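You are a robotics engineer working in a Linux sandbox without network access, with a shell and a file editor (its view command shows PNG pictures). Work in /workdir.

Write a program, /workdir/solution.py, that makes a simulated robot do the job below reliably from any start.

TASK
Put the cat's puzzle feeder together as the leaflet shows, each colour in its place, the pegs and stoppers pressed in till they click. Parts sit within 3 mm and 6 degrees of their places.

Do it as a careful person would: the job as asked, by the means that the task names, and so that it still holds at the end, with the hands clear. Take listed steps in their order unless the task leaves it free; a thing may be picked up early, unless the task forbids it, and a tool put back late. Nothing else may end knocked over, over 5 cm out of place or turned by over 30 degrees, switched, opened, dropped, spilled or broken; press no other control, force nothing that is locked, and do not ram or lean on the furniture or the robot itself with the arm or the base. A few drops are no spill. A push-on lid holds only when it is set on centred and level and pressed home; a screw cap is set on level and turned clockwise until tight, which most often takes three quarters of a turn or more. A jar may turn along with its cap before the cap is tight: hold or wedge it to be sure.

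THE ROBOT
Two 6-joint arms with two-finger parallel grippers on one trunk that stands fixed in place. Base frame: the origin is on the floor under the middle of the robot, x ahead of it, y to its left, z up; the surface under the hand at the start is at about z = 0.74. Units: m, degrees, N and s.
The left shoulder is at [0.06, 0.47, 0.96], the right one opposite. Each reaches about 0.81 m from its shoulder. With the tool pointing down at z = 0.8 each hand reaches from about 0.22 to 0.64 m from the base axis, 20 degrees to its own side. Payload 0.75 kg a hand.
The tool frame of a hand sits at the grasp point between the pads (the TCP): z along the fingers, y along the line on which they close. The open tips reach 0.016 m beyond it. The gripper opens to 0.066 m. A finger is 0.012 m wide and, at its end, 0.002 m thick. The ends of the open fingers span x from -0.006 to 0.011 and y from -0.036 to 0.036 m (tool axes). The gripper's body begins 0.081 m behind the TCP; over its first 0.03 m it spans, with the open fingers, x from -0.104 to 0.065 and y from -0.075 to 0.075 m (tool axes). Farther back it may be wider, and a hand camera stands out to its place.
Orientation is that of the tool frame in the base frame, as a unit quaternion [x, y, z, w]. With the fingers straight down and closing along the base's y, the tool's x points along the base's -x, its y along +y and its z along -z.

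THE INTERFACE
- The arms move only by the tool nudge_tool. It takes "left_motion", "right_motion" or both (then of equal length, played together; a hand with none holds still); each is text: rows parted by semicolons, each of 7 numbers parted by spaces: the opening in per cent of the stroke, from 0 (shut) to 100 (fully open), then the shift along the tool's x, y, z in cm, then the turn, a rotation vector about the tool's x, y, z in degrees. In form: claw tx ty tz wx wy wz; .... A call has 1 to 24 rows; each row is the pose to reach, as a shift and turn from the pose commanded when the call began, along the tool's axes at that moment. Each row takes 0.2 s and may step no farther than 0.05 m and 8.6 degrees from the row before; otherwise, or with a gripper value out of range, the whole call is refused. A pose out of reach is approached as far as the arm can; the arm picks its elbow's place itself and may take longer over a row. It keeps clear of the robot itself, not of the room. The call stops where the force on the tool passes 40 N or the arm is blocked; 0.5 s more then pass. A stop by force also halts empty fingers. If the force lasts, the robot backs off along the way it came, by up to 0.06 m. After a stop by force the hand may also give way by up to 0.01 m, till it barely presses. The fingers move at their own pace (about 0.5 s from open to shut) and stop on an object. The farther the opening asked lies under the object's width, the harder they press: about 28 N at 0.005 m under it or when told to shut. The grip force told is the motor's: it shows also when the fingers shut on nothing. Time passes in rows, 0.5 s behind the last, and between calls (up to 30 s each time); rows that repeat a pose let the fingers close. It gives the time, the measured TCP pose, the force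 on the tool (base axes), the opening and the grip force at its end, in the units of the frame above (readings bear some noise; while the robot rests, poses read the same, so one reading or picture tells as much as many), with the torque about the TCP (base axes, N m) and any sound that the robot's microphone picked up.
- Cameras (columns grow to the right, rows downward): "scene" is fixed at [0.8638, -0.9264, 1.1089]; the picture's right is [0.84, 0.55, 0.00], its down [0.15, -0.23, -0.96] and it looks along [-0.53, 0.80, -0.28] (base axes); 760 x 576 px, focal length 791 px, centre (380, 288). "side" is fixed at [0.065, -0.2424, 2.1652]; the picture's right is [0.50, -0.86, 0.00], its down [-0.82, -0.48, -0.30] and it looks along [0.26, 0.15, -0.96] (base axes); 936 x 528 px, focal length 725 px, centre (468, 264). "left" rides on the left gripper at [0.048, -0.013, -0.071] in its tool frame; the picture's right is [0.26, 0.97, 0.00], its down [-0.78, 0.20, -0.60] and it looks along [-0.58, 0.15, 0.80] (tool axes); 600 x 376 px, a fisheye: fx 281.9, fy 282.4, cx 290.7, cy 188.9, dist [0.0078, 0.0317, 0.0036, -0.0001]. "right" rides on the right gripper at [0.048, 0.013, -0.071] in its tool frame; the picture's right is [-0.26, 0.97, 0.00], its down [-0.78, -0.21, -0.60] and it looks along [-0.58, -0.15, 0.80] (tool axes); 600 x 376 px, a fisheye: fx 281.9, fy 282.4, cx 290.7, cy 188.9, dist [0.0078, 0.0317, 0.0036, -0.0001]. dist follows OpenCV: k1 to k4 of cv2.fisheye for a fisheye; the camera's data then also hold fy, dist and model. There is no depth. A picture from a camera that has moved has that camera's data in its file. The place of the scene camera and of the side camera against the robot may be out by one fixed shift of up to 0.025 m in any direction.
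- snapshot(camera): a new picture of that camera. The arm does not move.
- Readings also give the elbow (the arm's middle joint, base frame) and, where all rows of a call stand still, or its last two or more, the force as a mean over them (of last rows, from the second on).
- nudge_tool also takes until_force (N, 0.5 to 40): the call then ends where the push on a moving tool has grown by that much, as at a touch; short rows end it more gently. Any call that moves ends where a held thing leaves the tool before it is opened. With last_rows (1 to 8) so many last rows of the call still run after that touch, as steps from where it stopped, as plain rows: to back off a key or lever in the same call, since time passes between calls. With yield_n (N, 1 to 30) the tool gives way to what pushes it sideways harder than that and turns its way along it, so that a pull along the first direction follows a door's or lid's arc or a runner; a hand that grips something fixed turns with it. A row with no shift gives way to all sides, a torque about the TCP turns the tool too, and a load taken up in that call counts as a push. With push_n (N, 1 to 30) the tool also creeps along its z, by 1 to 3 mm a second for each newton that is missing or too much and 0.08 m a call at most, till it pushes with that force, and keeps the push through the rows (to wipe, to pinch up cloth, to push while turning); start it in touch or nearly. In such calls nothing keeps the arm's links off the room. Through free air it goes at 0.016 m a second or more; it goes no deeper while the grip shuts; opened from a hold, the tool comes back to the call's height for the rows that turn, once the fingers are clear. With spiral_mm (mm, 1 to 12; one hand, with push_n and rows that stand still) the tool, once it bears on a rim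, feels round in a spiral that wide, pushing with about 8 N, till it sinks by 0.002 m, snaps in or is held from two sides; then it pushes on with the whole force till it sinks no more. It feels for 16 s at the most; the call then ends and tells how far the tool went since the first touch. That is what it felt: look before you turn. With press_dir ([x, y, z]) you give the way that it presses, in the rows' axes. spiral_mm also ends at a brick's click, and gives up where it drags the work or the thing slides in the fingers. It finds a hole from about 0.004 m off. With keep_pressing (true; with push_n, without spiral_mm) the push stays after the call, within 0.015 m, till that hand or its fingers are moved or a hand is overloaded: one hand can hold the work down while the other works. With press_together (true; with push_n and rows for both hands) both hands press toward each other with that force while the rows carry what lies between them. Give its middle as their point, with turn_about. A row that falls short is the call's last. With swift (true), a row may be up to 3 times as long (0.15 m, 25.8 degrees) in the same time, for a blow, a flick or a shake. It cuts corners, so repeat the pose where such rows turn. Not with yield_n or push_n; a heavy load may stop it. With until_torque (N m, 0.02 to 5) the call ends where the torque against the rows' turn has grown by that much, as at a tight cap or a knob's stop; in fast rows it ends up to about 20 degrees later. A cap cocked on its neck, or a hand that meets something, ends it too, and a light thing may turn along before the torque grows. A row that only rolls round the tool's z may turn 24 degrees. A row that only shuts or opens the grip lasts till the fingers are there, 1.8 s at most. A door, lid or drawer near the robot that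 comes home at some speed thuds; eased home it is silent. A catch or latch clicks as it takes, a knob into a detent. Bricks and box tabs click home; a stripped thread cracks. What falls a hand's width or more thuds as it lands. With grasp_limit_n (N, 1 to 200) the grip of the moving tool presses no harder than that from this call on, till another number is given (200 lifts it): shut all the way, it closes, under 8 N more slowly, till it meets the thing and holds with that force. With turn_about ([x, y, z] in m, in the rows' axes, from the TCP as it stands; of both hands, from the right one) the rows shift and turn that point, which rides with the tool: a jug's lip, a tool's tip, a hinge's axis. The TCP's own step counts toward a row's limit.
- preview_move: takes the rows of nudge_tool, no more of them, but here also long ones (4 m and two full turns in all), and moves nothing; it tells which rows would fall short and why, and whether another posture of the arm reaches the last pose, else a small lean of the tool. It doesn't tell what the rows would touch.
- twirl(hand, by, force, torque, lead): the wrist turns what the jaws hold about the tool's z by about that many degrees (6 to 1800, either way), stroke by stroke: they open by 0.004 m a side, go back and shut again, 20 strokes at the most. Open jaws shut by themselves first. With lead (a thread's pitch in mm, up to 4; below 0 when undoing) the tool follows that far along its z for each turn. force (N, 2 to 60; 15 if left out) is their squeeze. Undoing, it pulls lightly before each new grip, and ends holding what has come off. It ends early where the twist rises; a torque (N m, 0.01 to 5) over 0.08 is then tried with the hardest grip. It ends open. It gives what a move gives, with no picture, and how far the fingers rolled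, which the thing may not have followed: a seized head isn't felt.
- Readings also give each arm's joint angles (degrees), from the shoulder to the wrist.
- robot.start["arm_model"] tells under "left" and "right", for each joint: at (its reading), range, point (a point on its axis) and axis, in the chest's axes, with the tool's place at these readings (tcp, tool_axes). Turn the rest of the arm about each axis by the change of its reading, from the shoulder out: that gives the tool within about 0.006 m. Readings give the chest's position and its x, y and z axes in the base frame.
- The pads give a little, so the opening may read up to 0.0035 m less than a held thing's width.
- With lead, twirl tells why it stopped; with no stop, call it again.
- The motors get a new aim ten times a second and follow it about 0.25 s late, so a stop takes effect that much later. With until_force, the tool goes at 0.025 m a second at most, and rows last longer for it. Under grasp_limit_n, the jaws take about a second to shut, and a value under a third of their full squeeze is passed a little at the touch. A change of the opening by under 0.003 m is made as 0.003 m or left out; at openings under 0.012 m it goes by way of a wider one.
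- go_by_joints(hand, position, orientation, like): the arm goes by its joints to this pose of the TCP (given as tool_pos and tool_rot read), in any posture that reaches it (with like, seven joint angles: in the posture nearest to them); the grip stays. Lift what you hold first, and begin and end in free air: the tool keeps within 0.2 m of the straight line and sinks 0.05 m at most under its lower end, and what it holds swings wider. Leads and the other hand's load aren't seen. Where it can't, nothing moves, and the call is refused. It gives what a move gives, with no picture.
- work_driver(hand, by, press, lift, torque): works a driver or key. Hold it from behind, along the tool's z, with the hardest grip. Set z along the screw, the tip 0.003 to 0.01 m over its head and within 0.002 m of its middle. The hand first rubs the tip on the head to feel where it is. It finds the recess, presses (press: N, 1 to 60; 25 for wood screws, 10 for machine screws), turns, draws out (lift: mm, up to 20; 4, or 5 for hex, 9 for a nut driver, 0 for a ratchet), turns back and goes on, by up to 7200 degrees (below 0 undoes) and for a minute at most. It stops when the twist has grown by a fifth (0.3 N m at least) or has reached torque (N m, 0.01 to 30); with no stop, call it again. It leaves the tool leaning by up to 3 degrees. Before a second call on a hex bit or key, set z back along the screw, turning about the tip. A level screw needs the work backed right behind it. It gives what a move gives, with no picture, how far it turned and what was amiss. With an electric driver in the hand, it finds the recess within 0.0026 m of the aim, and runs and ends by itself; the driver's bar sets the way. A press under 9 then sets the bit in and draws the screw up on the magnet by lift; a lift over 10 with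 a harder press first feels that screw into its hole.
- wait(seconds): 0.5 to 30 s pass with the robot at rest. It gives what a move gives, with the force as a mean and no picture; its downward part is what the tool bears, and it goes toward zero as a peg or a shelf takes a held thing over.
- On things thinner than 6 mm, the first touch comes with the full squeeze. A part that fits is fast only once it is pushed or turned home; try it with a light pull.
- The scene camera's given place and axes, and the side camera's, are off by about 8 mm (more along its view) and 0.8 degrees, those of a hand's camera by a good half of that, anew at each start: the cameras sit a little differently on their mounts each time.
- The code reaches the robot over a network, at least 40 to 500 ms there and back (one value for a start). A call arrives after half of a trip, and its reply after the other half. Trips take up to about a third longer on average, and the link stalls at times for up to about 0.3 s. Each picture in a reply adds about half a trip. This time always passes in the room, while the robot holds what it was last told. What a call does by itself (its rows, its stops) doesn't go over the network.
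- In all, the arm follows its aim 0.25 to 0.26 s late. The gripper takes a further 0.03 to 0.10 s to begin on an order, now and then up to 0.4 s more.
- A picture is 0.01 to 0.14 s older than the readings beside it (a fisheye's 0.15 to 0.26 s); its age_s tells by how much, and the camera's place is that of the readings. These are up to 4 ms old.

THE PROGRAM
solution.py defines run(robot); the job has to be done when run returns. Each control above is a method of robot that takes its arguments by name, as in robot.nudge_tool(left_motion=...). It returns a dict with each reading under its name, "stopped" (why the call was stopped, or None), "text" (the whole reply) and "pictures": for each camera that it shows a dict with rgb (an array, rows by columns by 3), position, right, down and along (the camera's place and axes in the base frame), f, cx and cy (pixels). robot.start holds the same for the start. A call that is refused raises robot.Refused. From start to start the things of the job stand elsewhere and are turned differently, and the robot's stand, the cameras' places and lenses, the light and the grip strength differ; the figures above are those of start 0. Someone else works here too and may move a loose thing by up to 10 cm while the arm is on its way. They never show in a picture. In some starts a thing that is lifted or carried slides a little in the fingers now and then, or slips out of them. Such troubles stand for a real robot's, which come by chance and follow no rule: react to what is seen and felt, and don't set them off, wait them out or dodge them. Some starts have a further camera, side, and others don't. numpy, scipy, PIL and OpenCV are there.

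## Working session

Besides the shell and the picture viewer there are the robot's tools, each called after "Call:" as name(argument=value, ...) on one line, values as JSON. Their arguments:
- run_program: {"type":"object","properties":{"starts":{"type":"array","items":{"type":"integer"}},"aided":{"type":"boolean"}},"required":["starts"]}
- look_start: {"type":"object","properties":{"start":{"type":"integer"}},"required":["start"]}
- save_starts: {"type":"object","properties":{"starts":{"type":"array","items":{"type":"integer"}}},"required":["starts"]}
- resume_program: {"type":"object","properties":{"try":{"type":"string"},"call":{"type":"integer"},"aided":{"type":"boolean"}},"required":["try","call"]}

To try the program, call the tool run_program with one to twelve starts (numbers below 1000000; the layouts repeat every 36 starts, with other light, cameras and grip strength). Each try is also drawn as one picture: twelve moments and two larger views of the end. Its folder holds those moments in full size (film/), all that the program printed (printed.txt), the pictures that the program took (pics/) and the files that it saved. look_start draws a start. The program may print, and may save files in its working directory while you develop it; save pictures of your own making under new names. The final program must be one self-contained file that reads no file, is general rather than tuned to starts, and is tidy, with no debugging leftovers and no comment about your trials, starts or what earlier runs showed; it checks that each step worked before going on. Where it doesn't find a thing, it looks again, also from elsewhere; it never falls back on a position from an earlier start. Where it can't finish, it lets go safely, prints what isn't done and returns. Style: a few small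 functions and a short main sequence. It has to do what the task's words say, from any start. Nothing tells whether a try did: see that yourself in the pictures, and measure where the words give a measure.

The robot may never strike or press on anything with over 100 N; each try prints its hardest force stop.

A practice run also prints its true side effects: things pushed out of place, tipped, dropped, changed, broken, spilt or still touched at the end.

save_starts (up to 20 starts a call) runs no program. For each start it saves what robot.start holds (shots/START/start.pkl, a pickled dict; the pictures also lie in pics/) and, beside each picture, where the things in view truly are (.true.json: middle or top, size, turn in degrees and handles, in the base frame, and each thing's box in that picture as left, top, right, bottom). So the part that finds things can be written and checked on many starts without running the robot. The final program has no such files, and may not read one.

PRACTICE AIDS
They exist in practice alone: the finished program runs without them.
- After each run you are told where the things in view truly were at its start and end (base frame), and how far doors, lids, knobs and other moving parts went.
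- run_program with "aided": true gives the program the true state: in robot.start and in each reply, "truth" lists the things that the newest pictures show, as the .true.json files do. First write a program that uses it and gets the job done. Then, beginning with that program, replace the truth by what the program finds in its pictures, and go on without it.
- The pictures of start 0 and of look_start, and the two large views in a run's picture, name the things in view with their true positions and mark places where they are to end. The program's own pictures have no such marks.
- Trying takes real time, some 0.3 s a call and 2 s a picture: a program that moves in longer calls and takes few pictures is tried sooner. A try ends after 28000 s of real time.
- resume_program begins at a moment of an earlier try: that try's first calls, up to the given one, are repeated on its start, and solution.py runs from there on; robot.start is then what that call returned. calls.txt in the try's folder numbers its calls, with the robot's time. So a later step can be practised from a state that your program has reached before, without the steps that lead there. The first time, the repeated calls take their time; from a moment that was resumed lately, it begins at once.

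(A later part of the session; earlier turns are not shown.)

```bash
cd /workdir; cat src/p4*.py src/p5*.py
```

```text
# ---------------------------------------------------------------- calibration and motion

class Rig:
    """A Kalman filter over the base's x, y and yaw on the mat and over four errors of each arm, six numbers each:
    those of its stand, of its joints and of its tool, and a passing one that fades as the posture changes."""
    PASSING = np.repeat([0.0012, 0.004], 3)

    def __init__(self):
        self.robot, self.state, self.postures = inv(flat_pose(0.45, 0, -np.pi / 2, MAT_HEIGHT)), np.zeros(51), {}
        self.spread = self.noise(0, [0.03, 0.03, 0.008, 0.008, 0.008, 0.01], [0.08, 0.02, 0.02, 0.08, 0.08, 0.08], np.repeat([0.002, 0.01], 3))

    @staticmethod
    def noise(base, stand=0, joints=0, tool=0):
        arm = [np.broadcast_to(sigma, 6) for sigma in (stand, joints, tool, 0)]
        return np.diag(np.concatenate([base * np.array([1, 1, 5]), *arm, *arm]) ** 2)

    @staticmethod
    def errors(side, state):
        return np.split(state[..., 3:27] if side > 0 else state[..., 27:], 4, -1)

    @property
    def base(self):
        return flat_pose(*self.state[:3])

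    def tool(self, side, q, x=0):
        """The tool's true pose at these joint readings."""
        stand, joints, tool, passing = self.errors(side, self.state + x)
        return self.robot @ twist(stand) @ links(side, q + joints)[1] @ twist(tool + passing)

    def joints(self, side, T):
        """The joint readings at which the tool truly stands at this pose."""
        stand, joints, tool, passing = self.errors(side, self.state)
        return solve_arm(side, inv(self.robot @ twist(stand)) @ T @ inv(twist(tool + passing))) - joints

    def camera(self, view):
        """The view's pose as the filter has it, and how that and the base's pose change with the state."""
        poses = self.tool(view.arm.side, view.q, 1e-6 * np.eye(52, 51, -1)) @ view.arm.mount
        return poses[0], np.vstack([untwist(inv(poses[0]) @ poses[1:]).T / 1e-6, np.eye(3, 51)])

    def jolt(self, base, mat=0):
        """Allows for the base and the mat to have moved by about so much."""
        self.spread = self.spread + self.noise(base, mat * np.array([1, 1, 0, 0, 0, 2]))

    def fade(self, side, q):
        kept, which = np.ones(51), self.errors(side, np.arange(51))[3]
        kept[which] = 0.98 * np.exp(-norm(q - self.postures.get(side, np.inf)) / (40 * DEG))
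        self.state, self.spread, self.postures[side] = kept * self.state, np.outer(kept, kept) * self.spread, q
        self.spread[which, which] += (1 - kept[which] ** 2) * self.PASSING ** 2
        self.jolt(3e-5, 3e-5)

    def gain(self, slopes):
        return np.linalg.solve(slopes @ self.spread @ slopes.T, slopes @ self.spread).T

    def adopt(self, view, base):
        """Takes over the poses that were found for the view and the base."""
        self.state[:3] = planar(base)
        self.fade(view.arm.side, view.q)
        for _ in range(5):
            camera, slopes = self.camera(view)
            self.state = self.state + self.gain(slopes)[:, :6] @ untwist(inv(camera) @ view.pose)

    def register(self, view, blockers):
        """Fits the mat and the base in the view and sets its pose. Returns whether both are where expected."""
        def frames(x):
            camera = inv(view.pose @ twist(x[:, :6]))
            return np.stack([camera @ shift(x[:, 9:]), camera @ flat_pose(*(self.state[:3] + x[:, 6:9]).T)], 1)

        def attempt(spread, wider, blurs):
            prior = block_diag(slopes @ spread @ slopes.T, np.eye(3) * 4e-4 ** 2)
            return fit(frames, targets, wider * prior, blurs, gap=0.016, trust=1 / wider), spread

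        self.fade(view.arm.side, view.q)
        view.pose, slopes = self.camera(view)
        targets = [(view, MAT, np.vstack([blockers, BASE.bounds(self.base)]) @ view.pose), (view, BASE, blockers @ view.pose)]
        found, spread = attempt(self.spread, 1, ())
        for moved, least in ((0, 0.5), (0.004, 0.75)):
            if (found.hits < 0.75 * found.counts - 5).any():
                again, doubt = attempt(self.spread + self.noise(moved, [moved / 2] * 2 + [0] * 3 + [moved]), 3, (7, 5, 3.5, 2.5, 1.5))
                if again.share > max(least, found.share + 20 / (found.counts.sum() + 5)):
                    found, spread = again, doubt
        if (found.hits < 0.45 * found.counts - 12).any():
            return False
        self.spread = spread
        gain = self.gain(slopes)
        rest = np.eye(51) - gain @ slopes
        self.state, self.spread = self.state + gain @ found.x[:9], rest @ spread @ rest.T + gain @ found.spread[:9, :9] @ gain.T
        view.pose = self.camera(view)[0]
        return True


class Link:
    """The robot's controls, with the newest readings and whether the last catch that was heard took hold."""

    def __init__(self, robot):
        self.robot, self.readings, self.latched = robot, robot.start, False

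    def __call__(self, control, **arguments):
        try:
            reply = getattr(self.robot, control)(**arguments)
        except self.robot.Refused as refusal:
            raise Trouble(str(refusal))
        self.readings = {**self.readings, **reply}
        for sound in re.findall(r"\b(snap|click|pop)\b", " ".join(re.findall("heard:.*", reply["text"]))):
            self.latched = sound != "pop"
        return reply


class Arm:
    """One arm. Its joints stick and sag, so each order leads its aim by the lag that is to be expected."""
    STIFFNESS = np.array([120, 265, 280, 58, 100, 20])
    STILL = np.radians([0.04, 0.08, 0.08, 0.05, 0.05, 0.1])

    def __init__(self, link, rig, side):
        self.link, self.rig, self.side, self.name = link, rig, side, "left" if side > 0 else "right"
        self.mount, self.gains, self.opening, self.bias = MOUNTS[side], np.ones(3), STROKE, np.zeros((2, 6))
        self.held = self.grip = self.first_grip = self.order = None

    @property
    def q(self):
        turn = Rotation.from_quat(self.link.readings[self.name + "_tool_rot"]).as_matrix()
        return solve_arm(self.side, pose(turn, self.link.readings[self.name + "_tool_pos"]))

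    @property
    def width(self):
        return self.link.readings[self.name + "_grip_width"]

    def tool(self, q=None):
        return self.rig.tool(self.side, self.q if q is None else q)

    def joints(self, tool):
        return self.rig.joints(self.side, tool)

    def hulls(self):
        return hand_hulls(self.tool(), self.width)

    def order_for(self, q, way=0):
        """The order that brings the joints to q when they come along this way."""
        reach = 0.306 * np.sin(q[1] + 0.2) + 0.3 * np.sin(q[1] + q[2])
        falling, rising = self.bias + np.radians([[0.28, 3.8 * reach, 0.9, 0.1, 0.12, 0.3], [-0.28, 0.85 * reach, 0.1, -0.12, -0.06, -0.26]])
        return q - (rising + falling + (rising - falling) * np.clip(way / self.STILL, -1, 1)) / 2

    def jump(self, order):
        """Gives the joints one order, which lands more exactly than rows do, and lets the arm come to rest."""
        T = links(self.side, order)[1]
        reply = self.link("go_by_joints", hand=self.name, position=T[:3, 3].tolist(),
                          orientation=Rotation.from_matrix(T[:3, :3]).as_quat().tolist(), like=np.insert(order / DEG, 2, 0).tolist())
        self.order = order
        self.link("wait", seconds=0.5)
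        return reply["stopped"]

    def go(self, order):
        """Jumps to the order or, where that is refused, as it is near the other hand, goes there by rows."""
        try:
            stopped = self.jump(order)
        except Trouble:
            stopped = self.send([order] * 2)
        self.unless(stopped)

    def anchor(self):
        """Gives the arm a known order for where it stands, since rows count from the last order."""
        self.order = self.order_for(self.q)
        with suppress(Trouble):
            self.jump(self.order)

    def unless(self, stopped):
        if stopped:
            self.anchor()
            raise Trouble(stopped)

    def nudge(self, rows, **options):
        claw = np.clip(100 * self.opening / STROKE, 0, 100)
        text = ";".join(" ".join(f"{v:.4f}" for v in (claw, *row)) for row in rows * np.repeat([100, 1 / DEG], 3))
        return self.link("nudge_tool", **{self.name + "_motion": text}, **options)["stopped"]

    def send(self, orders, opening=None):
        """Plays joint orders as rows, adding rows where a step is too long."""
        self.opening, path = self.opening if opening is None else opening, [self.order]
        for order in orders:
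            poses = links(self.side, np.linspace(path[-1], order, 9))[1]
            steps = untwist(inv(poses[:-1]) @ poses[1:]) * 8
            rows = 1 + int(max(norm(steps[:, :3]).max() / 0.044, norm(steps[:, 3:]).max() / (7.8 * DEG)))
            path += list(np.linspace(path[-1], order, rows + 1)[1:])
        for some in np.array_split(np.array(path[1:]), 1 + (len(path) - 2) // 24):
            stopped = self.nudge(untwist(inv(links(self.side, self.order)[1]) @ links(self.side, some)[1]))
            self.order = some[-1]
            self.unless(stopped or abs(self.q - self.order).max() > 8 * DEG and "the arm fell short")

    def follow(self, path, opening=None):
        """Moves through joint readings, after taking up the joints' play."""
        path = [self.q, *path]
        ways = np.diff(path, axis=0)
        orders = [self.order_for(q, way) for q, way in zip(path, [ways[0], *ways])]
        self.send(orders + orders[-1:], opening)

    def glide(self, tool):
        """Moves the tool in a straight line."""
        start = self.tool()
        self.follow(self.near(self.joints(start @ twist(np.linspace(0, 1, 4)[1:, None] * untwist(inv(start) @ tool)))))

    def near(self, q):
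        if abs(q - self.q).max() > 60 * DEG:
            raise Trouble("the arm can't go straight there")
        return q

    def step(self, tool, push=0, at=TIP):
        """A short move to a pose, at which a point of the tool is to push straight down with that force."""
        q = self.near(self.joints(tool))
        heights = carry(self.tool(q + 1e-6 * np.eye(7, 6, -1)), at[None])[:, 0, 2]
        q = q - (heights[1:] - heights[0]) / 1e-6 * push / self.STIFFNESS
        self.go(self.order_for(q, q - self.q))

    def creep(self, tool):
        """A short move in free air, which teaches the lags."""
        way = self.joints(tool) - self.q
        self.step(tool)
        error = np.clip(self.q - self.joints(tool), -0.4 * DEG, 0.4 * DEG) * [way < -2 * self.STILL, way > 2 * self.STILL]
        self.bias = np.clip(self.bias + [0.25, 0.25, 0.15, 0.1, 0.1, 0.1] * error, -0.6 * DEG, 0.6 * DEG)

    def press(self, tool, at, forces, done):
        """Presses ever harder till it is done."""
        for force in forces:
            if not done():
                self.step(tool, force, at)

    def seek(self):
        """Feels round for the hole under the held part."""
        here, below = links(self.side, self.joints(shift([0 * Z, -0.01 * Z]) @ self.tool()))[1]
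        way = unit((below - here)[:3, 3] @ links(self.side, self.order)[1][:3, :3])
        self.nudge(np.zeros((2, 6)), push_n=4, spiral_mm=4, press_dir=way.tolist())
        self.anchor()

    def squeeze(self, opening):
        self.send([self.order] * 3, opening)

    def let_go(self, opening):
        self.held = None
        self.squeeze(opening)
        self.glide(self.tool() @ shift(-BACK * Z))


# ---------------------------------------------------------------- parts and grasps

@dataclass(eq=False)
class Kind:
    """A kind of part. Its goals lie in the base's frame, its racks in the mat's; it rests with one of ups upward.
    It goes into its hole by entry, and has found that hole once it is in by lead."""
    name: str
    shape: Shape
    paint: tuple
    turns: np.ndarray
    ups: list
    grasps: list
    goals: list
    entry: float
    racks: list = field(default_factory=list)
    clicks: bool = False
    lead: float = 0.003


@dataclass(eq=False)
class Part:
    kind: Kind
    pose: np.ndarray
    goal: object = None
    score: float = 0.0

    @property
    def centre(self):
        return carry(self.pose, self.kind.shape.middle[None])[0]


@dataclass(eq=False)
class Grasp:
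    pose: np.ndarray
    width: float
    cost: float = 0.0
    rough: bool = False


def pinches(width, depth, leans, *points, turn=np.eye(4)):
    """Grasps that close along the turned y axis, with the tips depth past a point (y, z, cost)."""
    return [Grasp(shift((0, y, z)) @ turn @ aim((0, 0, 0), 0, lean) @ shift(depth * Z - TIP), width, cost)
            for y, z, cost in points for lean in leans]


def places(spots, z):
    return [shift((*spot, z)) for spot in spots]


ROUND, HALF = spin(2, np.arange(0, 360, 15) * DEG), spin(2, np.array([0, np.pi]))
UP, DOWN, X_UP, Y_UP, ACROSS = np.eye(4), spin(0, np.pi), spin(1, -np.pi / 2), spin(0, np.pi / 2), spin(2, np.pi / 2)
STEEP, SIDEWAYS, BELOW = np.arange(-60, 61, 10), np.array([-120, -105, -90, -75, 75, 90, 105, 120]), np.array([-150, 150, 180])
SLANT = np.r_[STEEP, -55, -45, 45, 55, SIDEWAYS]
KIT = [
    Kind("post", POST, (50, 0.06, 0.27, 0, 85), HALF, [X_UP, Y_UP],
         pinches(0.022, 0.003, SLANT, (0, 0.04, 0), (0, 0.054, 0.2), (0, 0.07, 0.8)) + pinches(0.022, 0.003, SIDEWAYS, (0, 0.025, 0.4))
         + pinches(0.014, 0.004, SLANT, (0, 0.045, 0.1), turn=ACROSS),
         places(POST_HOLES, 0.008), 0.014, places([(-0.365, 0.025), (-0.305, 0.025)], 0)),
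    Kind("drum", DRUM, (-63, 0.06, 1, 0, 300), np.vstack([ROUND, DOWN @ ROUND]), [X_UP],
         pinches(0.038, 0.008, np.arange(40, 141, 10), (0, 0, 0), (0, 0.022, 0.6), (0, -0.022, 0.6)),
         [shift((-0.075, 0.06, 0.0715)) @ X_UP], 0.0235),
    Kind("stopper", STOPPER, (25, -0.035, 0.11, 0, 90), HALF, [X_UP, Y_UP, DOWN],
         pinches(0.0214, 0.001, np.r_[SLANT, BELOW], (0, 0.007, 0))
         + pinches(0.0136, 0.001, np.r_[SLANT, BELOW], (0, 0.007, 0), turn=ACROSS)
         + pinches(0.0128, 0.001, np.r_[SIDEWAYS, BELOW], (0, -0.008, 0.5), turn=ACROSS)
         + pinches(0.026, 0.001, np.arange(-90, 90, 10), (0, -0.001, 0.8), turn=Y_UP),
         places(POST_HOLES, 0.093), 0.014, clicks=True),
    Kind("tall peg", TALL, (152, 0.08, 1, 0, 300), ROUND, [X_UP],
         pinches(0.018, 0.004, SLANT, (0, 0.034, 0)) + pinches(0.018, 0.004, SIDEWAYS, (0, 0.012, 0.2)),
         places(TALL_HOLES, DECK), 0.013, places(PEG_RACK, 0.014), True, 0.001),
    Kind("short peg", SHORT, (52, 0.27, 1, 85, 300), ROUND, [X_UP],
         pinches(0.018, 0.004, SLANT, (0, 0.018, 0)) + pinches(0.018, 0.004, SIDEWAYS, (0, 0.005, 0.3))
         + pinches(0.0096, 0.003, SIDEWAYS, (0, -0.008, 0.8)),
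         places(SHORT_HOLES, DECK), 0.013, places(PEG_RACK, 0.014), True, 0.001),
    Kind("fence", FENCE, (213, 0.1, 1, 0, 300), HALF, [X_UP],
         pinches(0.006, 0.004, np.r_[-60:61:5, SIDEWAYS], (0, 0.025, 0), (0.02, 0.024, 0.6), (-0.02, 0.024, 0.6),
                 (0.028, 0.029, 1.2), (-0.028, 0.029, 1.2), turn=ACROSS)
         + pinches(0.04, 0.0015, (-20, 0, 20), (0, 0.02, 1), turn=X_UP @ ACROSS),
         places(FENCE_SLOTS, 0.008), 0.014, places([(u, -0.085) for u in (0.244, 0.29, 0.336)], 0)),
    Kind("well", WELL, (50, -0.025, 0.08, 70, 300), ROUND, [UP, spin(0, 0.6), X_UP, DOWN],
         pinches(0.044, 0.002, SLANT, (0, 0.022, 0)) + pinches(0.044, 0.002, np.r_[SIDEWAYS, BELOW], (0, 0.008, 0.3)),
         places(RECESSES, 0.008), 0.014),
    *[Kind(name + " cover", COVER, (hue, dull, 1, 0, 300), ROUND, [UP, spin(0, 0.6), spin(0, 2.3)],
           pinches(0.0154, 0.002, STEEP, (0, 0.02, 0)) + pinches(0.048, 0.003, np.r_[SIDEWAYS, BELOW], (0, 0.009, 0.8)),
           places([spot], 0.031), 0.007)
      for name, hue, dull, spot in zip(("red", "yellow", "blue"), (31, 80, 252), (0.16, 0.17, 0.1), RECESSES)]]


def rests(kind):
    """The ways in which a kind may lie, flat or leaning, without those that look alike."""
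    leans = twist(np.c_[np.zeros((5, 3)), [0, 0.4, -0.4, 0, 0], [0, 0, 0, 0.4, -0.4], np.zeros(5)])
    poses = (ROUND[:, None, None] @ leans[:, None] @ np.array(kind.ups)).reshape(-1, 4, 4)
    sides = (poses[:, None] @ kind.turns)[..., :3, 0]
    looks = np.c_[poses[:, :3, 2], np.einsum("nki,nkj->nij", sides, sides).reshape(-1, 9) / len(kind.turns)]
    return poses[np.unique((looks * 9.7).round(), axis=0, return_index=True)[1]]


BULK = [grid([-0.012, 0.012], np.linspace(-0.06, 0.06, 7), [-0.097], [0.02]), grid([-0.089, -0.066, -0.04], [-0.012, 0.012], [-0.1, -0.122], [0.021]),
        grid([0.048], [-0.014, 0.014], [-0.083, -0.1], [0.022]), grid([0], [0], [-0.145, -0.2], [0.045])]
BACK, LIFT = 0.05, 0.04


def hand(opening):
    """Groups of spheres (x, y, z, radius) that cover the hand, tips first, with more room the farther they lie from the tips."""
    tip = np.array([(x, y, 0.0155, 0) for y in (0, 0.0023) for x in (-0.0013, 0.0036, 0.0084)])
    root = np.array([(x, y, -0.05, 0.002) for x, y in ((-0.025, 0.0085), (0, 0.0085), (0.0215, 0.0085),
                                                       (-0.025, 0.0185), (0, 0.027), (0.0215, 0.031))])
    slices = [np.vstack(some) for some in np.split(np.array([tip + t * (root - tip) for t in np.linspace(0, 1, 12) ** 1.4]), 4)]
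    finger = [group + [0, opening / 2, 0, 0] for group in (*slices, grid([-0.015, 0.018], [0.018], [-0.056, -0.074], [0.015]))]
    return [group * [1, side, 1, 1] for group in finger for side in (1, -1)] + BULK


def swept(width, opening):
    """Spheres for the hand as it comes in with that opening and shuts to that width."""
    return np.vstack(hand(opening) + hand(width)[:4] + [group - [0, 0, BACK, 0.004] for group in BULK])


def hand_hulls(tool, opening):
    return np.array([np.c_[Shape.SIDES, -(group[:, :3] @ Shape.SIDES.T + group[:, 3:]).max(0)] for group in hand(opening)]) @ inv(tool)


def gaps(tools, spheres, hulls):
    """The gap between the spheres, carried by each tool pose, and each convex body: (poses, bodies)."""
    points, radius = carry(tools, spheres[:, :3]).astype(np.float32), spheres[:, 3].astype(np.float32)
    out = np.ones((len(tools), len(hulls)))
    for i in np.flatnonzero((outside(hulls, tools[:, :3, 3] - 0.08 * tools[:, :3, 2]) < 0.2).any(1)):
        out[:, i] = (outside(hulls[i].astype(np.float32), points.reshape(-1, 3)).reshape(len(tools), -1) - radius).min(1)
    return out


def crowding(gap, scale=0.003):
    return np.where(gap.min(-1) > -scale, np.exp(-np.maximum(gap, -scale) / scale).sum(-1), np.inf)


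def body_gap(q):
    """The gap between the back of a hand and the robot's bench or that arm's foot."""
    spheres = np.vstack(BULK)
    x, y, z = np.moveaxis(carry(links(1, q)[1], spheres[:, :3]), -1, 0)
    return (np.minimum(np.maximum(x - 0.17, z - 0.835), np.maximum(np.hypot(x - 0.06, y - 0.47) - 0.1, z - 0.92)) - spheres[:, 3]).min(-1)


def strain(q):
    """What joint angles cost: nothing in the middle of their ranges, too much beyond them or at the robot's body."""
    room = np.minimum(q - LIMITS[0], LIMITS[1] - q) / np.radians([5, 5, 15, 20, 10, 8])
    room = np.concatenate([room, (body_gap(q)[..., None] - 0.008) / 0.02], -1)
    return np.where(room.min(-1) > 0, np.exp(-np.maximum(room, 0)).sum(-1), np.inf)


SLACKS = [(0.016, 0), (0.008, 0.5), (0.004, 2)]


def stances(arm, kind, T, grasps, hulls):
    """For each grasp of a part at T, the best of its like ways: the cost, the tool's pose and the opening."""
    tools = T @ kind.turns @ np.array([grasp.pose for grasp in grasps])[:, None]
    cost = ((np.arccos(np.clip(-tools[..., 2, 2], -1, 1)) / (70 * DEG)) ** 2 + 4 * tools[..., 2, 1] ** 2
            + np.where((tools[..., 2, 2] < -0.1) & (abs(tools[..., 2, 1]) < 0.65), 0, np.inf))
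    ok = np.isfinite(cost)
    q = arm.joints(np.array([tools[ok], tools[ok] @ shift(-BACK * Z), shift(LIFT * Z) @ tools[ok]]))
    cost[ok] += strain(q).max(0) + np.where(abs(q - q[0]).max((0, 2)) < 40 * DEG, 0, np.inf)
    widths = np.array([grasp.width for grasp in grasps])
    crowd, opening = np.full(cost.shape, np.inf), np.zeros(cost.shape)
    for width, (slack, extra) in product(set(widths), SLACKS):
        ok = np.isfinite(cost) & (widths == width)[:, None] & (crowd > extra)
        if ok.any():
            value = 2 * crowding(gaps(tools[ok], swept(width, min(width + slack, STROKE)), hulls)) + extra
            opening[ok], crowd[ok] = np.where(value < crowd[ok], width + slack, opening[ok]), np.minimum(value, crowd[ok])
    best = np.arange(len(grasps)), np.argmin(cost + crowd, 1)
    return (cost + crowd)[best] + [grasp.cost for grasp in grasps], tools[best], np.minimum(opening[best], STROKE)
```

```bash
cd /workdir; cat src/p6*.py src/p7*.py
```

```text
# ---------------------------------------------------------------- the work cell

FAINT, LIKELY, SURE = 0.3, 0.5, 0.68


def odds(T):
    """Parts seldom lie upside down."""
    return 0.8 if T[2, 2] < -0.5 else 1.0


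class Cell:
    """The two arms and all that is known about the table."""
    GROUND = Shape(block(0, 0, 3, 3, -0.2, TABLE))

    def __init__(self, robot):
        self.link, self.rig = Link(robot), Rig()
        self.arms = [Arm(self.link, self.rig, side) for side in (-1, 1)]
        self.parts, self.views, self.hints, self.blanks = [], [], [], []
        self.oriented, self.stray, self.leaflet, self.lost_at = False, False, None, None

    def fixtures(self):
        hulls = [self.GROUND.hulls, MAT.hulls, BASE.bounds(self.rig.base)] if self.oriented else [self.GROUND.hulls]
        return np.vstack(hulls + ([] if self.leaflet is None else [LEAFLET.bounds(self.leaflet)]))

    def things(self, *but):
        for arm in self.arms:
            if arm.held:
                arm.held.pose = arm.tool() @ arm.grip
        for part in self.parts:
            if part.goal is not None:
                part.pose = self.rig.base @ part.goal
        return np.vstack([BASE.hulls[:0]] + [part.kind.shape.bounds(part.pose) for part in self.parts if part not in but])

    def obstacles(self, *but):
        return np.vstack([self.fixtures(), self.things(*but)])

    def loose(self, kind):
        return [part for part in self.parts if part.kind is kind and part.goal is None]

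    def lacks(self, kind):
        return len(kind.goals) - sum(part.kind is kind for part in self.parts)

    def snap(self, arm):
        return self.link("snapshot", camera=arm.name)["pictures"][arm.name]

    def look(self, arm):
        view = View(self.snap(arm), arm)
        self.stray = not self.rig.register(view, np.vstack([self.things(), self.other(arm).hulls()]))
        return view

    def watch(self, arm):
        """A look before a fine move, for which the mat and the base have to be in their places."""
        view = self.look(arm)
        if self.stray:
            raise Trouble("the base or the mat has moved")
        return view

    def route(self, arm, start, end):
        """Joint readings from start to end, arched up and drawn in as far as the scene calls for."""
        def gap(q):
            return np.minimum(gaps(arm.tool(q), spheres, hulls).min(1), body_gap(q) + 0.01)

        spheres, hulls = np.vstack(hand(arm.width)), np.vstack([self.obstacles(arm.held), self.other(arm).hulls()])
        if arm.held:
            spheres = np.vstack([spheres, np.c_[carry(arm.grip, arm.held.kind.shape.samples), np.zeros(40)]])
        t, best = np.linspace(0, 1, 25)[:, None], (-np.inf, None)
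        need = np.minimum(0.03, np.minimum(gap(start[None]) + 0.1 * t, gap(end[None]) + 0.1 * (1 - t)))[:, 0] - 0.004
        for rise, tuck in ((0, 0), (4, 0), (8, 0), (14, 0), (14, 12), (22, 10), (30, 25), (45, 35)):
            arch = np.minimum(1, 6 * np.minimum(t, 1 - t)) * np.radians([0, -rise - tuck / 2, tuck, 0, 0, 0])
            path = start + np.clip(1.2 * t - 0.1 if rise else t, 0, 1) * (end - start) + arch
            room = (gap(path) - need).min()
            best = max(best, (room, path[[2, 4, 12, 20, 22, 24]] if rise else path[[12, 24]]), key=lambda one: one[0])
            if room > 0:
                break
        return list(best[1])

    def park(self, arm):
        self.travel(arm, solve_arm(arm.side, aim((0.3, 0.48 * arm.side, 1.03), 0)))

    def travel(self, arm, end, opening=None):
        arm.follow(self.route(arm, arm.q, end) + [end], opening)

    def other(self, arm):
        return self.arms[self.arms[0] is arm]

    def use(self, arm):
        """Gets the other arm out of the way."""
        other = self.other(arm)
        if links(other.side, other.q)[1][1, 3] * other.side < 0.44:
            self.park(other)

    def viewpoint(self, arm, target, distance, heading=90):
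        """The joint readings and their cost for a clear view of the target, looking toward about that heading."""
        headings, leans = grid(np.arange(0, 360, 15), np.arange(-15, 50, 10)).T
        tools = spin(2, headings * DEG) @ spin(1, np.pi - leans * DEG)
        tools = shift(target) @ tools @ shift(-arm.mount[:3, 3] - distance * unit(np.array([-0.26, 0.04 * arm.side, 1])))
        q = arm.joints(tools)
        cost = strain(q) + ((leans + 10) / 45) ** 2 + (1 - np.cos((headings - heading) * DEG)) + 0.1 * norm(q - arm.q)
        cost += crowding(gaps(tools, np.vstack(hand(STROKE)), self.obstacles()) - 0.025, 0.02)
        return cost.min(), q[cost.argmin()]

    def look_at(self, target, distance, heading=90):
        cost, q, arm = min(((*self.viewpoint(arm, target, distance, heading), arm) for arm in self.arms if not arm.held),
                           key=lambda one: one[0])
        if np.isfinite(cost):
            self.use(arm)
            self.travel(arm, q, STROKE)
            return self.look(arm)

    def orient(self):
        """Finds each camera's mount, the base and the mat, and with them each arm's first calibration."""
        spots = grid(np.arange(0.26, 0.64, 0.012), np.arange(-0.24, 0.2, 0.012), np.arange(0, 360, 6) * DEG)
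        for arm in self.arms:
            arm.anchor()
        for arm in self.arms:
            self.use(arm)
            pictures = [self.link.robot.start["pictures"][arm.name]]
            for x, y, heading in ((0.33, 0.1, -20), (0.28, 0.05, -10), (0.42, 0.12, -15), (0.36, 0.2, -50), (0.3, 0.14, 0)):
                self.travel(arm, solve_arm(arm.side, aim((x, y * arm.side, 1.01), heading * arm.side, -6)), STROKE)
                pictures.append(self.snap(arm))
                arm.mount = find_mount(pictures, arm)
                if self.place_view(View(pictures[-1], arm), self.rig.robot @ flat_pose(*spots.T, MAT_HEIGHT), not self.oriented):
                    break
            else:
                raise Trouble("the base was not found")
        self.find_leaflet()

    def find_base(self):
        """Finds the base and the mat again, if a view of the whole confirms that one of them has moved."""
        spots = grid(*[np.arange(-0.13, 0.131, 0.01)] * 2, np.arange(-45, 46, 5) * DEG)
        for heading in (90, 45, 135):
            view = self.look_at(self.rig.base[:3, 3], 0.3, heading)
            if view and (not self.stray or self.place_view(view, self.rig.base @ flat_pose(*spots.T), True, 0.7) and not self.stray):
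                return
        raise Trouble("the base was not found again")

    def place_view(self, view, guesses, anew, strict=1.0):
        """Calibrates the view's arm by the base; anew also finds the mat, and the base's place on it."""
        T, found = sweep(BASE, guesses, [view], np.array([0.01, 0.01, 0.015, 0.08, 0.08, 0.05]), (7, 5, 3.5, 2.5, 1.5))
        if found.share < 0.7 * strict or found.hits.sum() < 170 * strict:
            return False
        base = flat_pose(*planar(T)) if anew else self.rig.base
        view.pose = base @ inv(T) @ view.pose
        if anew:
            spots = grid(*(base[:2, 3:] + np.arange(-0.18, 0.181, 0.008)), np.arange(-12, 13, 2) * DEG)
            T, found = sweep(MAT, flat_pose(*spots.T), [view], np.array([5, 5, 1, 3, 3, 15]) * 1e-3, (5, 3.5, 2.5, 1.5))
            if found.share < 0.6 * strict or found.hits.sum() < 120 * strict:
                return False
            back = inv(flat_pose(*planar(T)))
            view.pose, self.rig.robot, self.views = back @ view.pose, back @ self.rig.robot, []
            self.leaflet, self.oriented = None if self.leaflet is None else back @ self.leaflet, True
            base = back @ base
            self.rig.jolt(0.004, 0.005)
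        self.rig.adopt(view, base)
        self.stray = not self.rig.register(view, self.things())
        self.views.append(view)
        return True

    def find_leaflet(self):
        spots = grid(np.arange(-0.35, 0.35, 0.015), np.arange(0.13, 0.36, 0.01), np.arange(-30, 31, 3) * DEG)
        self.leaflet = sweep(LEAFLET, flat_pose(*spots.T) @ LEAN, self.views, np.array([10, 4, 6, 5, 20, 20]) * 1e-3, (5, 3.5, 2.5, 1.5))[0]

    def balance(self, arm):
        """Sets the camera's white balance by the mat."""
        spots, tones = grid(np.arange(-0.41, 0.41, 0.01), np.arange(-0.165, 0.135, 0.01), [0]), []
        for view in (view for view in self.views if view.arm is arm):
            points = carry(inv(view.pose), spots)
            seen = view.sees(points, self.fixtures()[2:] @ view.pose)
            tones.append(view.sample(view.rgb, view.project(points)[None])[0][seen])
        arm.gains = np.array([92, 104, 109]) / np.median(np.vstack(tones), 0)

    def hiding(self, *but):
        """What may hide a part, as a function of the view."""
        hulls = np.vstack([self.fixtures()[1:], self.things(*but)])
        return lambda view: hulls @ view.pose

    def unexplained(self, view):
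        """The part of the picture that shows neither the fingers, the leaflet nor a known part."""
        mask, camera = view.clear.copy(), inv(view.pose)
        for shape, T in [(LEAFLET, self.leaflet)] + [(part.kind.shape, part.pose) for part in self.parts]:
            points = carry(camera @ T, shape.points)
            if points[:, 2].max() > 0:
                view.blot(mask, points[cv2.convexHull(view.project(points).astype(np.float32), returnPoints=False)[:, 0]]
                          if shape is not LEAFLET else points)
        return mask

    def best_views(self, views, point, most=4):
        local = [carry(inv(view.pose), point[None]) for view in views]
        hide = self.fixtures()[-1:]
        ranked = [(norm(p)[0] ** 2 / p[0, 2], i) for i, p in enumerate(local) if views[i].sees(p, hide @ views[i].pose)[0]]
        return [views[i] for _, i in sorted(ranked)[:most]]

    def terrain(self):
        """The height of the fixtures' tops, as a function of points."""
        spots, hulls = grid(np.arange(-0.7, 0.7, 0.002), np.arange(-0.3, 0.4, 0.002), [0]), self.fixtures()[:-1]
        heights = np.max([np.where(outside(hull[None, :12], spots)[0] < 0, -hull[12, 3], TABLE) for hull in hulls], 0).reshape(700, 350)
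        return lambda p: heights[np.clip((p[..., 0] * 500 + 350.5).astype(int), 0, 699), np.clip((p[..., 1] * 500 + 150.5).astype(int), 0, 349)]

    def guesses(self, kind, spot, views, masks, ground):
        """The few resting poses near a spot that best cover the kind's paint and meet edges."""
        shape, square = kind.shape, grid(np.arange(-2, 3), np.arange(-2, 3), [0])
        poses = shift(spot + 0.17 * shape.radius * square) @ rests(kind)[:, None] @ shift(-shape.middle)
        rim = carry(poses, shape.samples)
        poses[..., 2, 3] += (ground(rim) - rim[..., 2]).max(-1)
        inner = carry(poses, shape.middle + 0.9 * (shape.samples - shape.middle))
        fill, ranked = painted(kind.paint, inner.reshape(len(poses), -1, 3), views, masks).reshape(inner.shape[:3]).mean(-1), []
        for i in np.argsort(-fill.max(1))[:90]:
            near, edges, count = shift(0.0015 * square) @ poses[i, fill[i].argmax()], 0, 10
            for view, camera in ((view, inv(view.pose)) for view in views[:3]):
                outline = view.outline(shape, camera @ near[12], 0.015)
                edges, count = edges + view.match(outline, camera @ near, 1.5), count + outline[2].sum()
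            T = near[edges.argmax()]
            ranked.append((edges.max() / count * np.sqrt(fill[i].max()) * odds(T) / (1 + spill(kind.paint, shape, T, views[:2])), T))
        return [T for _, T in sorted(ranked, key=lambda one: -one[0])[:4]]

    def weigh(self, kind, T, views, sigma=(2, 2, 2, 100, 100, 100), blurs=(2.5, 1.5)):
        """Fits a part's outline near T and rates it by its edges and its paint."""
        T, found = fit_pose(kind.shape, T, views, np.array(sigma) * 1e-3, shift(carry(T, kind.shape.middle[None])[0]),
                            self.hiding(), blurs=blurs, gap=0.008)
        points = carry(T, kind.shape.middle + 0.85 * (kind.shape.samples - kind.shape.middle))
        fill = painted(kind.paint, points[None], views, [view.clear for view in views])[0]
        fill = np.average(fill, weights=1e-3 + (outside(self.fixtures(), points) > 0).all(0))
        return Part(kind, T, score=found.share * fill ** 0.25 * odds(T))

    def search(self, kind, views):
        """Adds the missing parts of a kind that the views show, and notes faint ones for a closer look."""
        missing, ground = self.lacks(kind), self.terrain()
        masks = {view: self.unexplained(view) for view in views}
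        spots = grid(np.linspace(-0.62, 0.62, 310), np.arange(-0.2, 0.38, 0.004), [0]).reshape(310, -1, 3)
        spots[..., 2] = ground(spots) + np.ptp(kind.shape.corners, axis=0).min() / 2
        heat, blur = painted(kind.paint, spots, views, masks.values()), kind.shape.radius / 0.016
        heat[(outside(MAT.hulls[1:, :12], spots.reshape(-1, 3)) < 0.004).any(0).reshape(heat.shape)] *= 0.4
        heat = cv2.GaussianBlur(heat, (0, 0), blur) - 1.3 * cv2.GaussianBlur(heat, (0, 0), 3 * blur)
        peaks = (heat == cv2.dilate(heat, np.ones((5, 5)))) & (heat > 0.04)
        peaks = list(spots[peaks][np.argsort(-heat[peaks])][:2 * missing + 4])
        homes, found = self.homes(kind), []
        for i, spot in enumerate([carry(T, kind.shape.middle[None])[0] for T in homes] + peaks):
            near = self.best_views(views, spot)
            if near and i < len(homes):
                found.append(self.weigh(kind, homes[i], near, (1, 1, 1, 10, 10, 10), ()))
            elif near and sum(part.score > SURE for part in self.apart(found)) < missing:
                found += [self.weigh(kind, T, near) for T in self.guesses(kind, spot, near, [masks[view] for view in near], ground)]
        for part in found:
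            part.score -= 0.05 * min(3, sum(norm(blank - part.centre) < 0.015 for blank in self.blanks))
        found = self.apart(found)
        self.parts += [part for part in found if part.score > LIKELY][:missing]
        self.hints += [part.centre for part in found if FAINT < part.score <= LIKELY][:2 * self.lacks(kind)]

    def homes(self, kind):
        """The poses in which a kind stands in its rack or in the base."""
        return kind.racks + [self.rig.base @ goal for goal in kind.goals]

    def apart(self, found):
        """The best of the found parts that don't run into each other or into known ones."""
        kept = []
        for part in sorted(found, key=lambda one: -one.score):
            hulls = np.vstack([self.things()] + [other.kind.shape.bounds(other.pose) for other in kept])
            shape = part.kind.shape
            core = carry(part.pose, shape.middle + 0.7 * (shape.samples - shape.middle))
            if (outside(hulls, core) < 0).any(0).mean() < 0.1:
                kept.append(part)
        return kept

# ---------------------------------------------------------------- planning

BERTH = np.array([0, 0, 0, 0.0025])


@dataclass
class Leg:
    """One hand's share of a move: where it takes the part and, for a hand-over, where it then holds it out."""
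    arm: Arm
    grasp: Grasp
    tool: np.ndarray
    opening: float
    offer: np.ndarray = None


@dataclass(eq=False)
class Stop:
    """A pose of a part, which it enters from that height above. rest is the cost of getting from there to the goal."""
    pose: np.ndarray
    entry: float = 0.0
    rest: float = 100.0
    goal: object = None

    def rate(self, arms, kind, grasps, hulls, only=None):
        """Works out what it costs each arm to hold the part here by each grasp."""
        self.arms, self.grasps = arms, grasps
        self.ways = {arm: stances(arm, kind, self.pose, grasps, hulls) for arm in arms if only in (None, arm)}
        self.cost = np.array([self.ways[arm][0] if arm in self.ways else np.full(len(grasps), np.inf) for arm in arms])
        if self.entry:
            self.cost += [1 + (self.pose @ grasp.pose)[2, :3] @ SIGHT for grasp in grasps]
        return self

    def leg(self, index):
        i, k = np.unravel_index(index, self.cost.shape)
        _, tools, openings = self.ways[self.arms[i]]
        return Leg(self.arms[i], self.grasps[k], tools[k], openings[k])


def clear_spots(cell, part):
    """Spots with room for the part: before each arm, between them, and on the base away from its holes."""
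    spots, base = grid(np.arange(-0.52, 0.53, 0.01), np.arange(-0.14, 0.18, 0.01), [0]), cell.rig.base
    spots[:, 2] = cell.terrain()(spots)
    on_base, rims = spots[:, 2] == DECK, np.vstack([carry(base, BASE.points), MAT.points])
    room = np.minimum(KDTree(rims[:, :2]).query(spots[:, :2])[0] + 0.008 * (spots[:, 2] <= 0),
                      outside(np.vstack([MAT.hulls[1:], cell.things(part)])[:, :12], spots).min(0))
    worth = np.minimum(room - part.kind.shape.radius, 0.05) * 5 - 9 * (room < 0.9 * part.kind.shape.radius + 0.004)
    wishes = carry(cell.rig.robot, np.array([[x, y, MAT_HEIGHT] for x, y in ((0.45, -0.4), (0.4, 0), (0.45, 0.4), (0.38, 0))]))
    return [spots[np.argmax(worth - norm(spots - wish) - 20 * (on_base != (i == 3)))] for i, wish in enumerate(wishes)]


def grounded(shape, T, low=np.inf):
    """The pose T, moved so that the shape stands over the origin and nothing, nor the height low, is under it."""
    return shift(-min(low, carry(T, shape.corners)[:, 2].min()) * Z - carry(T, shape.middle[None])[0] * [1, 1, 0]) @ T


def spare_stops(cell, part):
    """Where the part may be put down for a while: in a free rack or on a clear spot."""
    kind, things = part.kind, cell.things(part)
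    stops = [Stop(T, kind.entry) for T in kind.racks if (outside(things, carry(T, kind.shape.samples)) > 0).all()]
    for spot, up in product(clear_spots(cell, part), kind.ups[:2 if kind.turns is HALF else 1]):
        stops += [Stop(T) for T in shift(spot) @ ROUND[::24 if up is UP else 3] @ grounded(kind.shape, up)]
    return stops


def last_resorts(cell, arm):
    """Stops at which the hand can lay its part down, however that lies in the fingers."""
    hanging = grounded(arm.held.kind.shape, aim(0 * Z, 0, 15) @ arm.grip, -0.02)
    return [Stop(T, rest=200) for spot in clear_spots(cell, arm.held) for T in shift(spot) @ ROUND[::3] @ hanging]


def rough_grasps(cell, part, hulls):
    """The best few shallow or skewed grasps, which only serve to get the part out of a tight spot."""
    skews = grid([0], [0], [0, -0.0025], [-0.3, 0, 0.3], [0], [-0.35, 0, 0.35])
    grasps = [Grasp(grasp.pose @ shift(TIP) @ twist(skew) @ shift(-TIP), grasp.width + 0.006 * norm(skew), grasp.cost + 2 + 3 * norm(skew), True)
              for grasp in part.kind.grasps for skew in skews]
    cost = Stop(part.pose).rate(cell.arms, part.kind, grasps, hulls).cost.min(0)
    return [grasps[i] for i in np.argsort(cost)[:12] if np.isfinite(cost[i])]


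def chart(cell, part, goal, grasps, hulls):
    """The goal and the spare stops, rated, each with its cost to the goal."""
    stops = [Stop(cell.rig.base @ goal, part.kind.entry, 0, goal)] + spare_stops(cell, part)
    for stop in stops:
        stop.rate(cell.arms, part.kind, grasps, hulls)
    stops[0].cost[:, [grasp.rough for grasp in grasps]] = np.inf
    for stop in stops[1:] * 2:
        stop.rest = min(stop.rest, 2 + min((stop.cost + after.cost).min() + after.rest for after in stops))
    return stops


def hand_overs(cell, kind, here, onward, hulls):
    """Ways to pass the part to the other hand: their cost and their legs."""
    firm = np.where([grasp.rough for grasp in here.grasps], np.inf, here.cost)
    count = np.isfinite(firm).sum()
    for index in np.argsort(firm, axis=None)[:count:1 + count // 40]:
        first = here.leg(index)
        for lean, roll in product((45, 70), range(-135, 180, 45)):
            offer = cell.rig.robot @ aim((0.42, 0, MAT_HEIGHT + 0.16), -75 * first.arm.side, lean, roll)
            cost = firm.flat[index] + strain(first.arm.joints(offer)) + 3
            if np.isfinite(cost):
                both = np.vstack([hulls, hand_hulls(offer, first.grasp.width) - BERTH])
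                air = Stop(offer @ inv(first.grasp.pose)).rate(cell.arms, kind, here.grasps, both, cell.other(first.arm))
                total = cost + air.cost + np.where([grasp.rough for grasp in here.grasps], np.inf, onward)
                if np.isfinite(total).any():
                    yield total.min(), [replace(first, offer=offer), air.leg(total.argmin())]


def choose(cell, parts, goal, doubt):
    """The part that is easiest to bring to the goal; one that lies on the base comes first."""
    def effort(part):
        here, end = (Stop(T).rate(cell.arms, part.kind, part.kind.grasps, cell.obstacles(part)).cost for T in (part.pose, cell.rig.base @ goal))
        on_base = outside(BASE.bounds(cell.rig.base)[:, :12], part.centre[None])[0, 0] < 0
        return min((here + end).min(), 6) + min(here.min(), 12) + 2 * doubt * RNG.exponential() - 50 * on_base
    return min(parts, key=effort)


def holds(cell, part, hulls, doubt=0):
    """The part's stop, rated for its own grasps and, if these are poor, for rough ones too."""
    here = Stop(part.pose).rate(cell.arms, part.kind, part.kind.grasps, hulls)
    if here.cost.min() + doubt > 4:
        here.rate(cell.arms, part.kind, part.kind.grasps + rough_grasps(cell, part, hulls), hulls)
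    return here


def trapped(cell, part):
    """Whether the parts that go in before this one would bar the way to it."""
    hulls = cell.obstacles(part)
    built = [kind.shape.bounds(cell.rig.base @ goal) for kind in KIT[:KIT.index(part.kind)] for goal in kind.goals]
    return holds(cell, part, np.vstack([hulls, *built])).cost.min() > max(holds(cell, part, hulls).cost.min(), 3) + 2


def plan(cell, part, goal, doubt, aside=False):
    """The legs of the part's next move and the stops that it may go to. With doubt, other grasps get their turn."""
    hulls = cell.obstacles(part)
    here = holds(cell, part, hulls, doubt)
    here.cost += doubt * RNG.exponential(size=here.cost.shape)
    stops = chart(cell, part, goal, here.grasps, hulls)[aside:]
    onward = np.min([np.minimum(stop.cost + stop.rest, 30) for stop in stops], 0)
    ways = [((here.cost + onward).min(), [here.leg(np.argmin(here.cost + onward))])]
    if ways[0][0] > 7:
        ways += hand_overs(cell, part.kind, here, onward, hulls)
    cost, legs = min(ways, key=lambda way: way[0])
    if np.isinf(cost):
        raise Trouble(f"no way to take the {part.kind.name}")
    return legs, [stop for stop in stops if stop.goal is None or not legs[-1].grasp.rough]
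```

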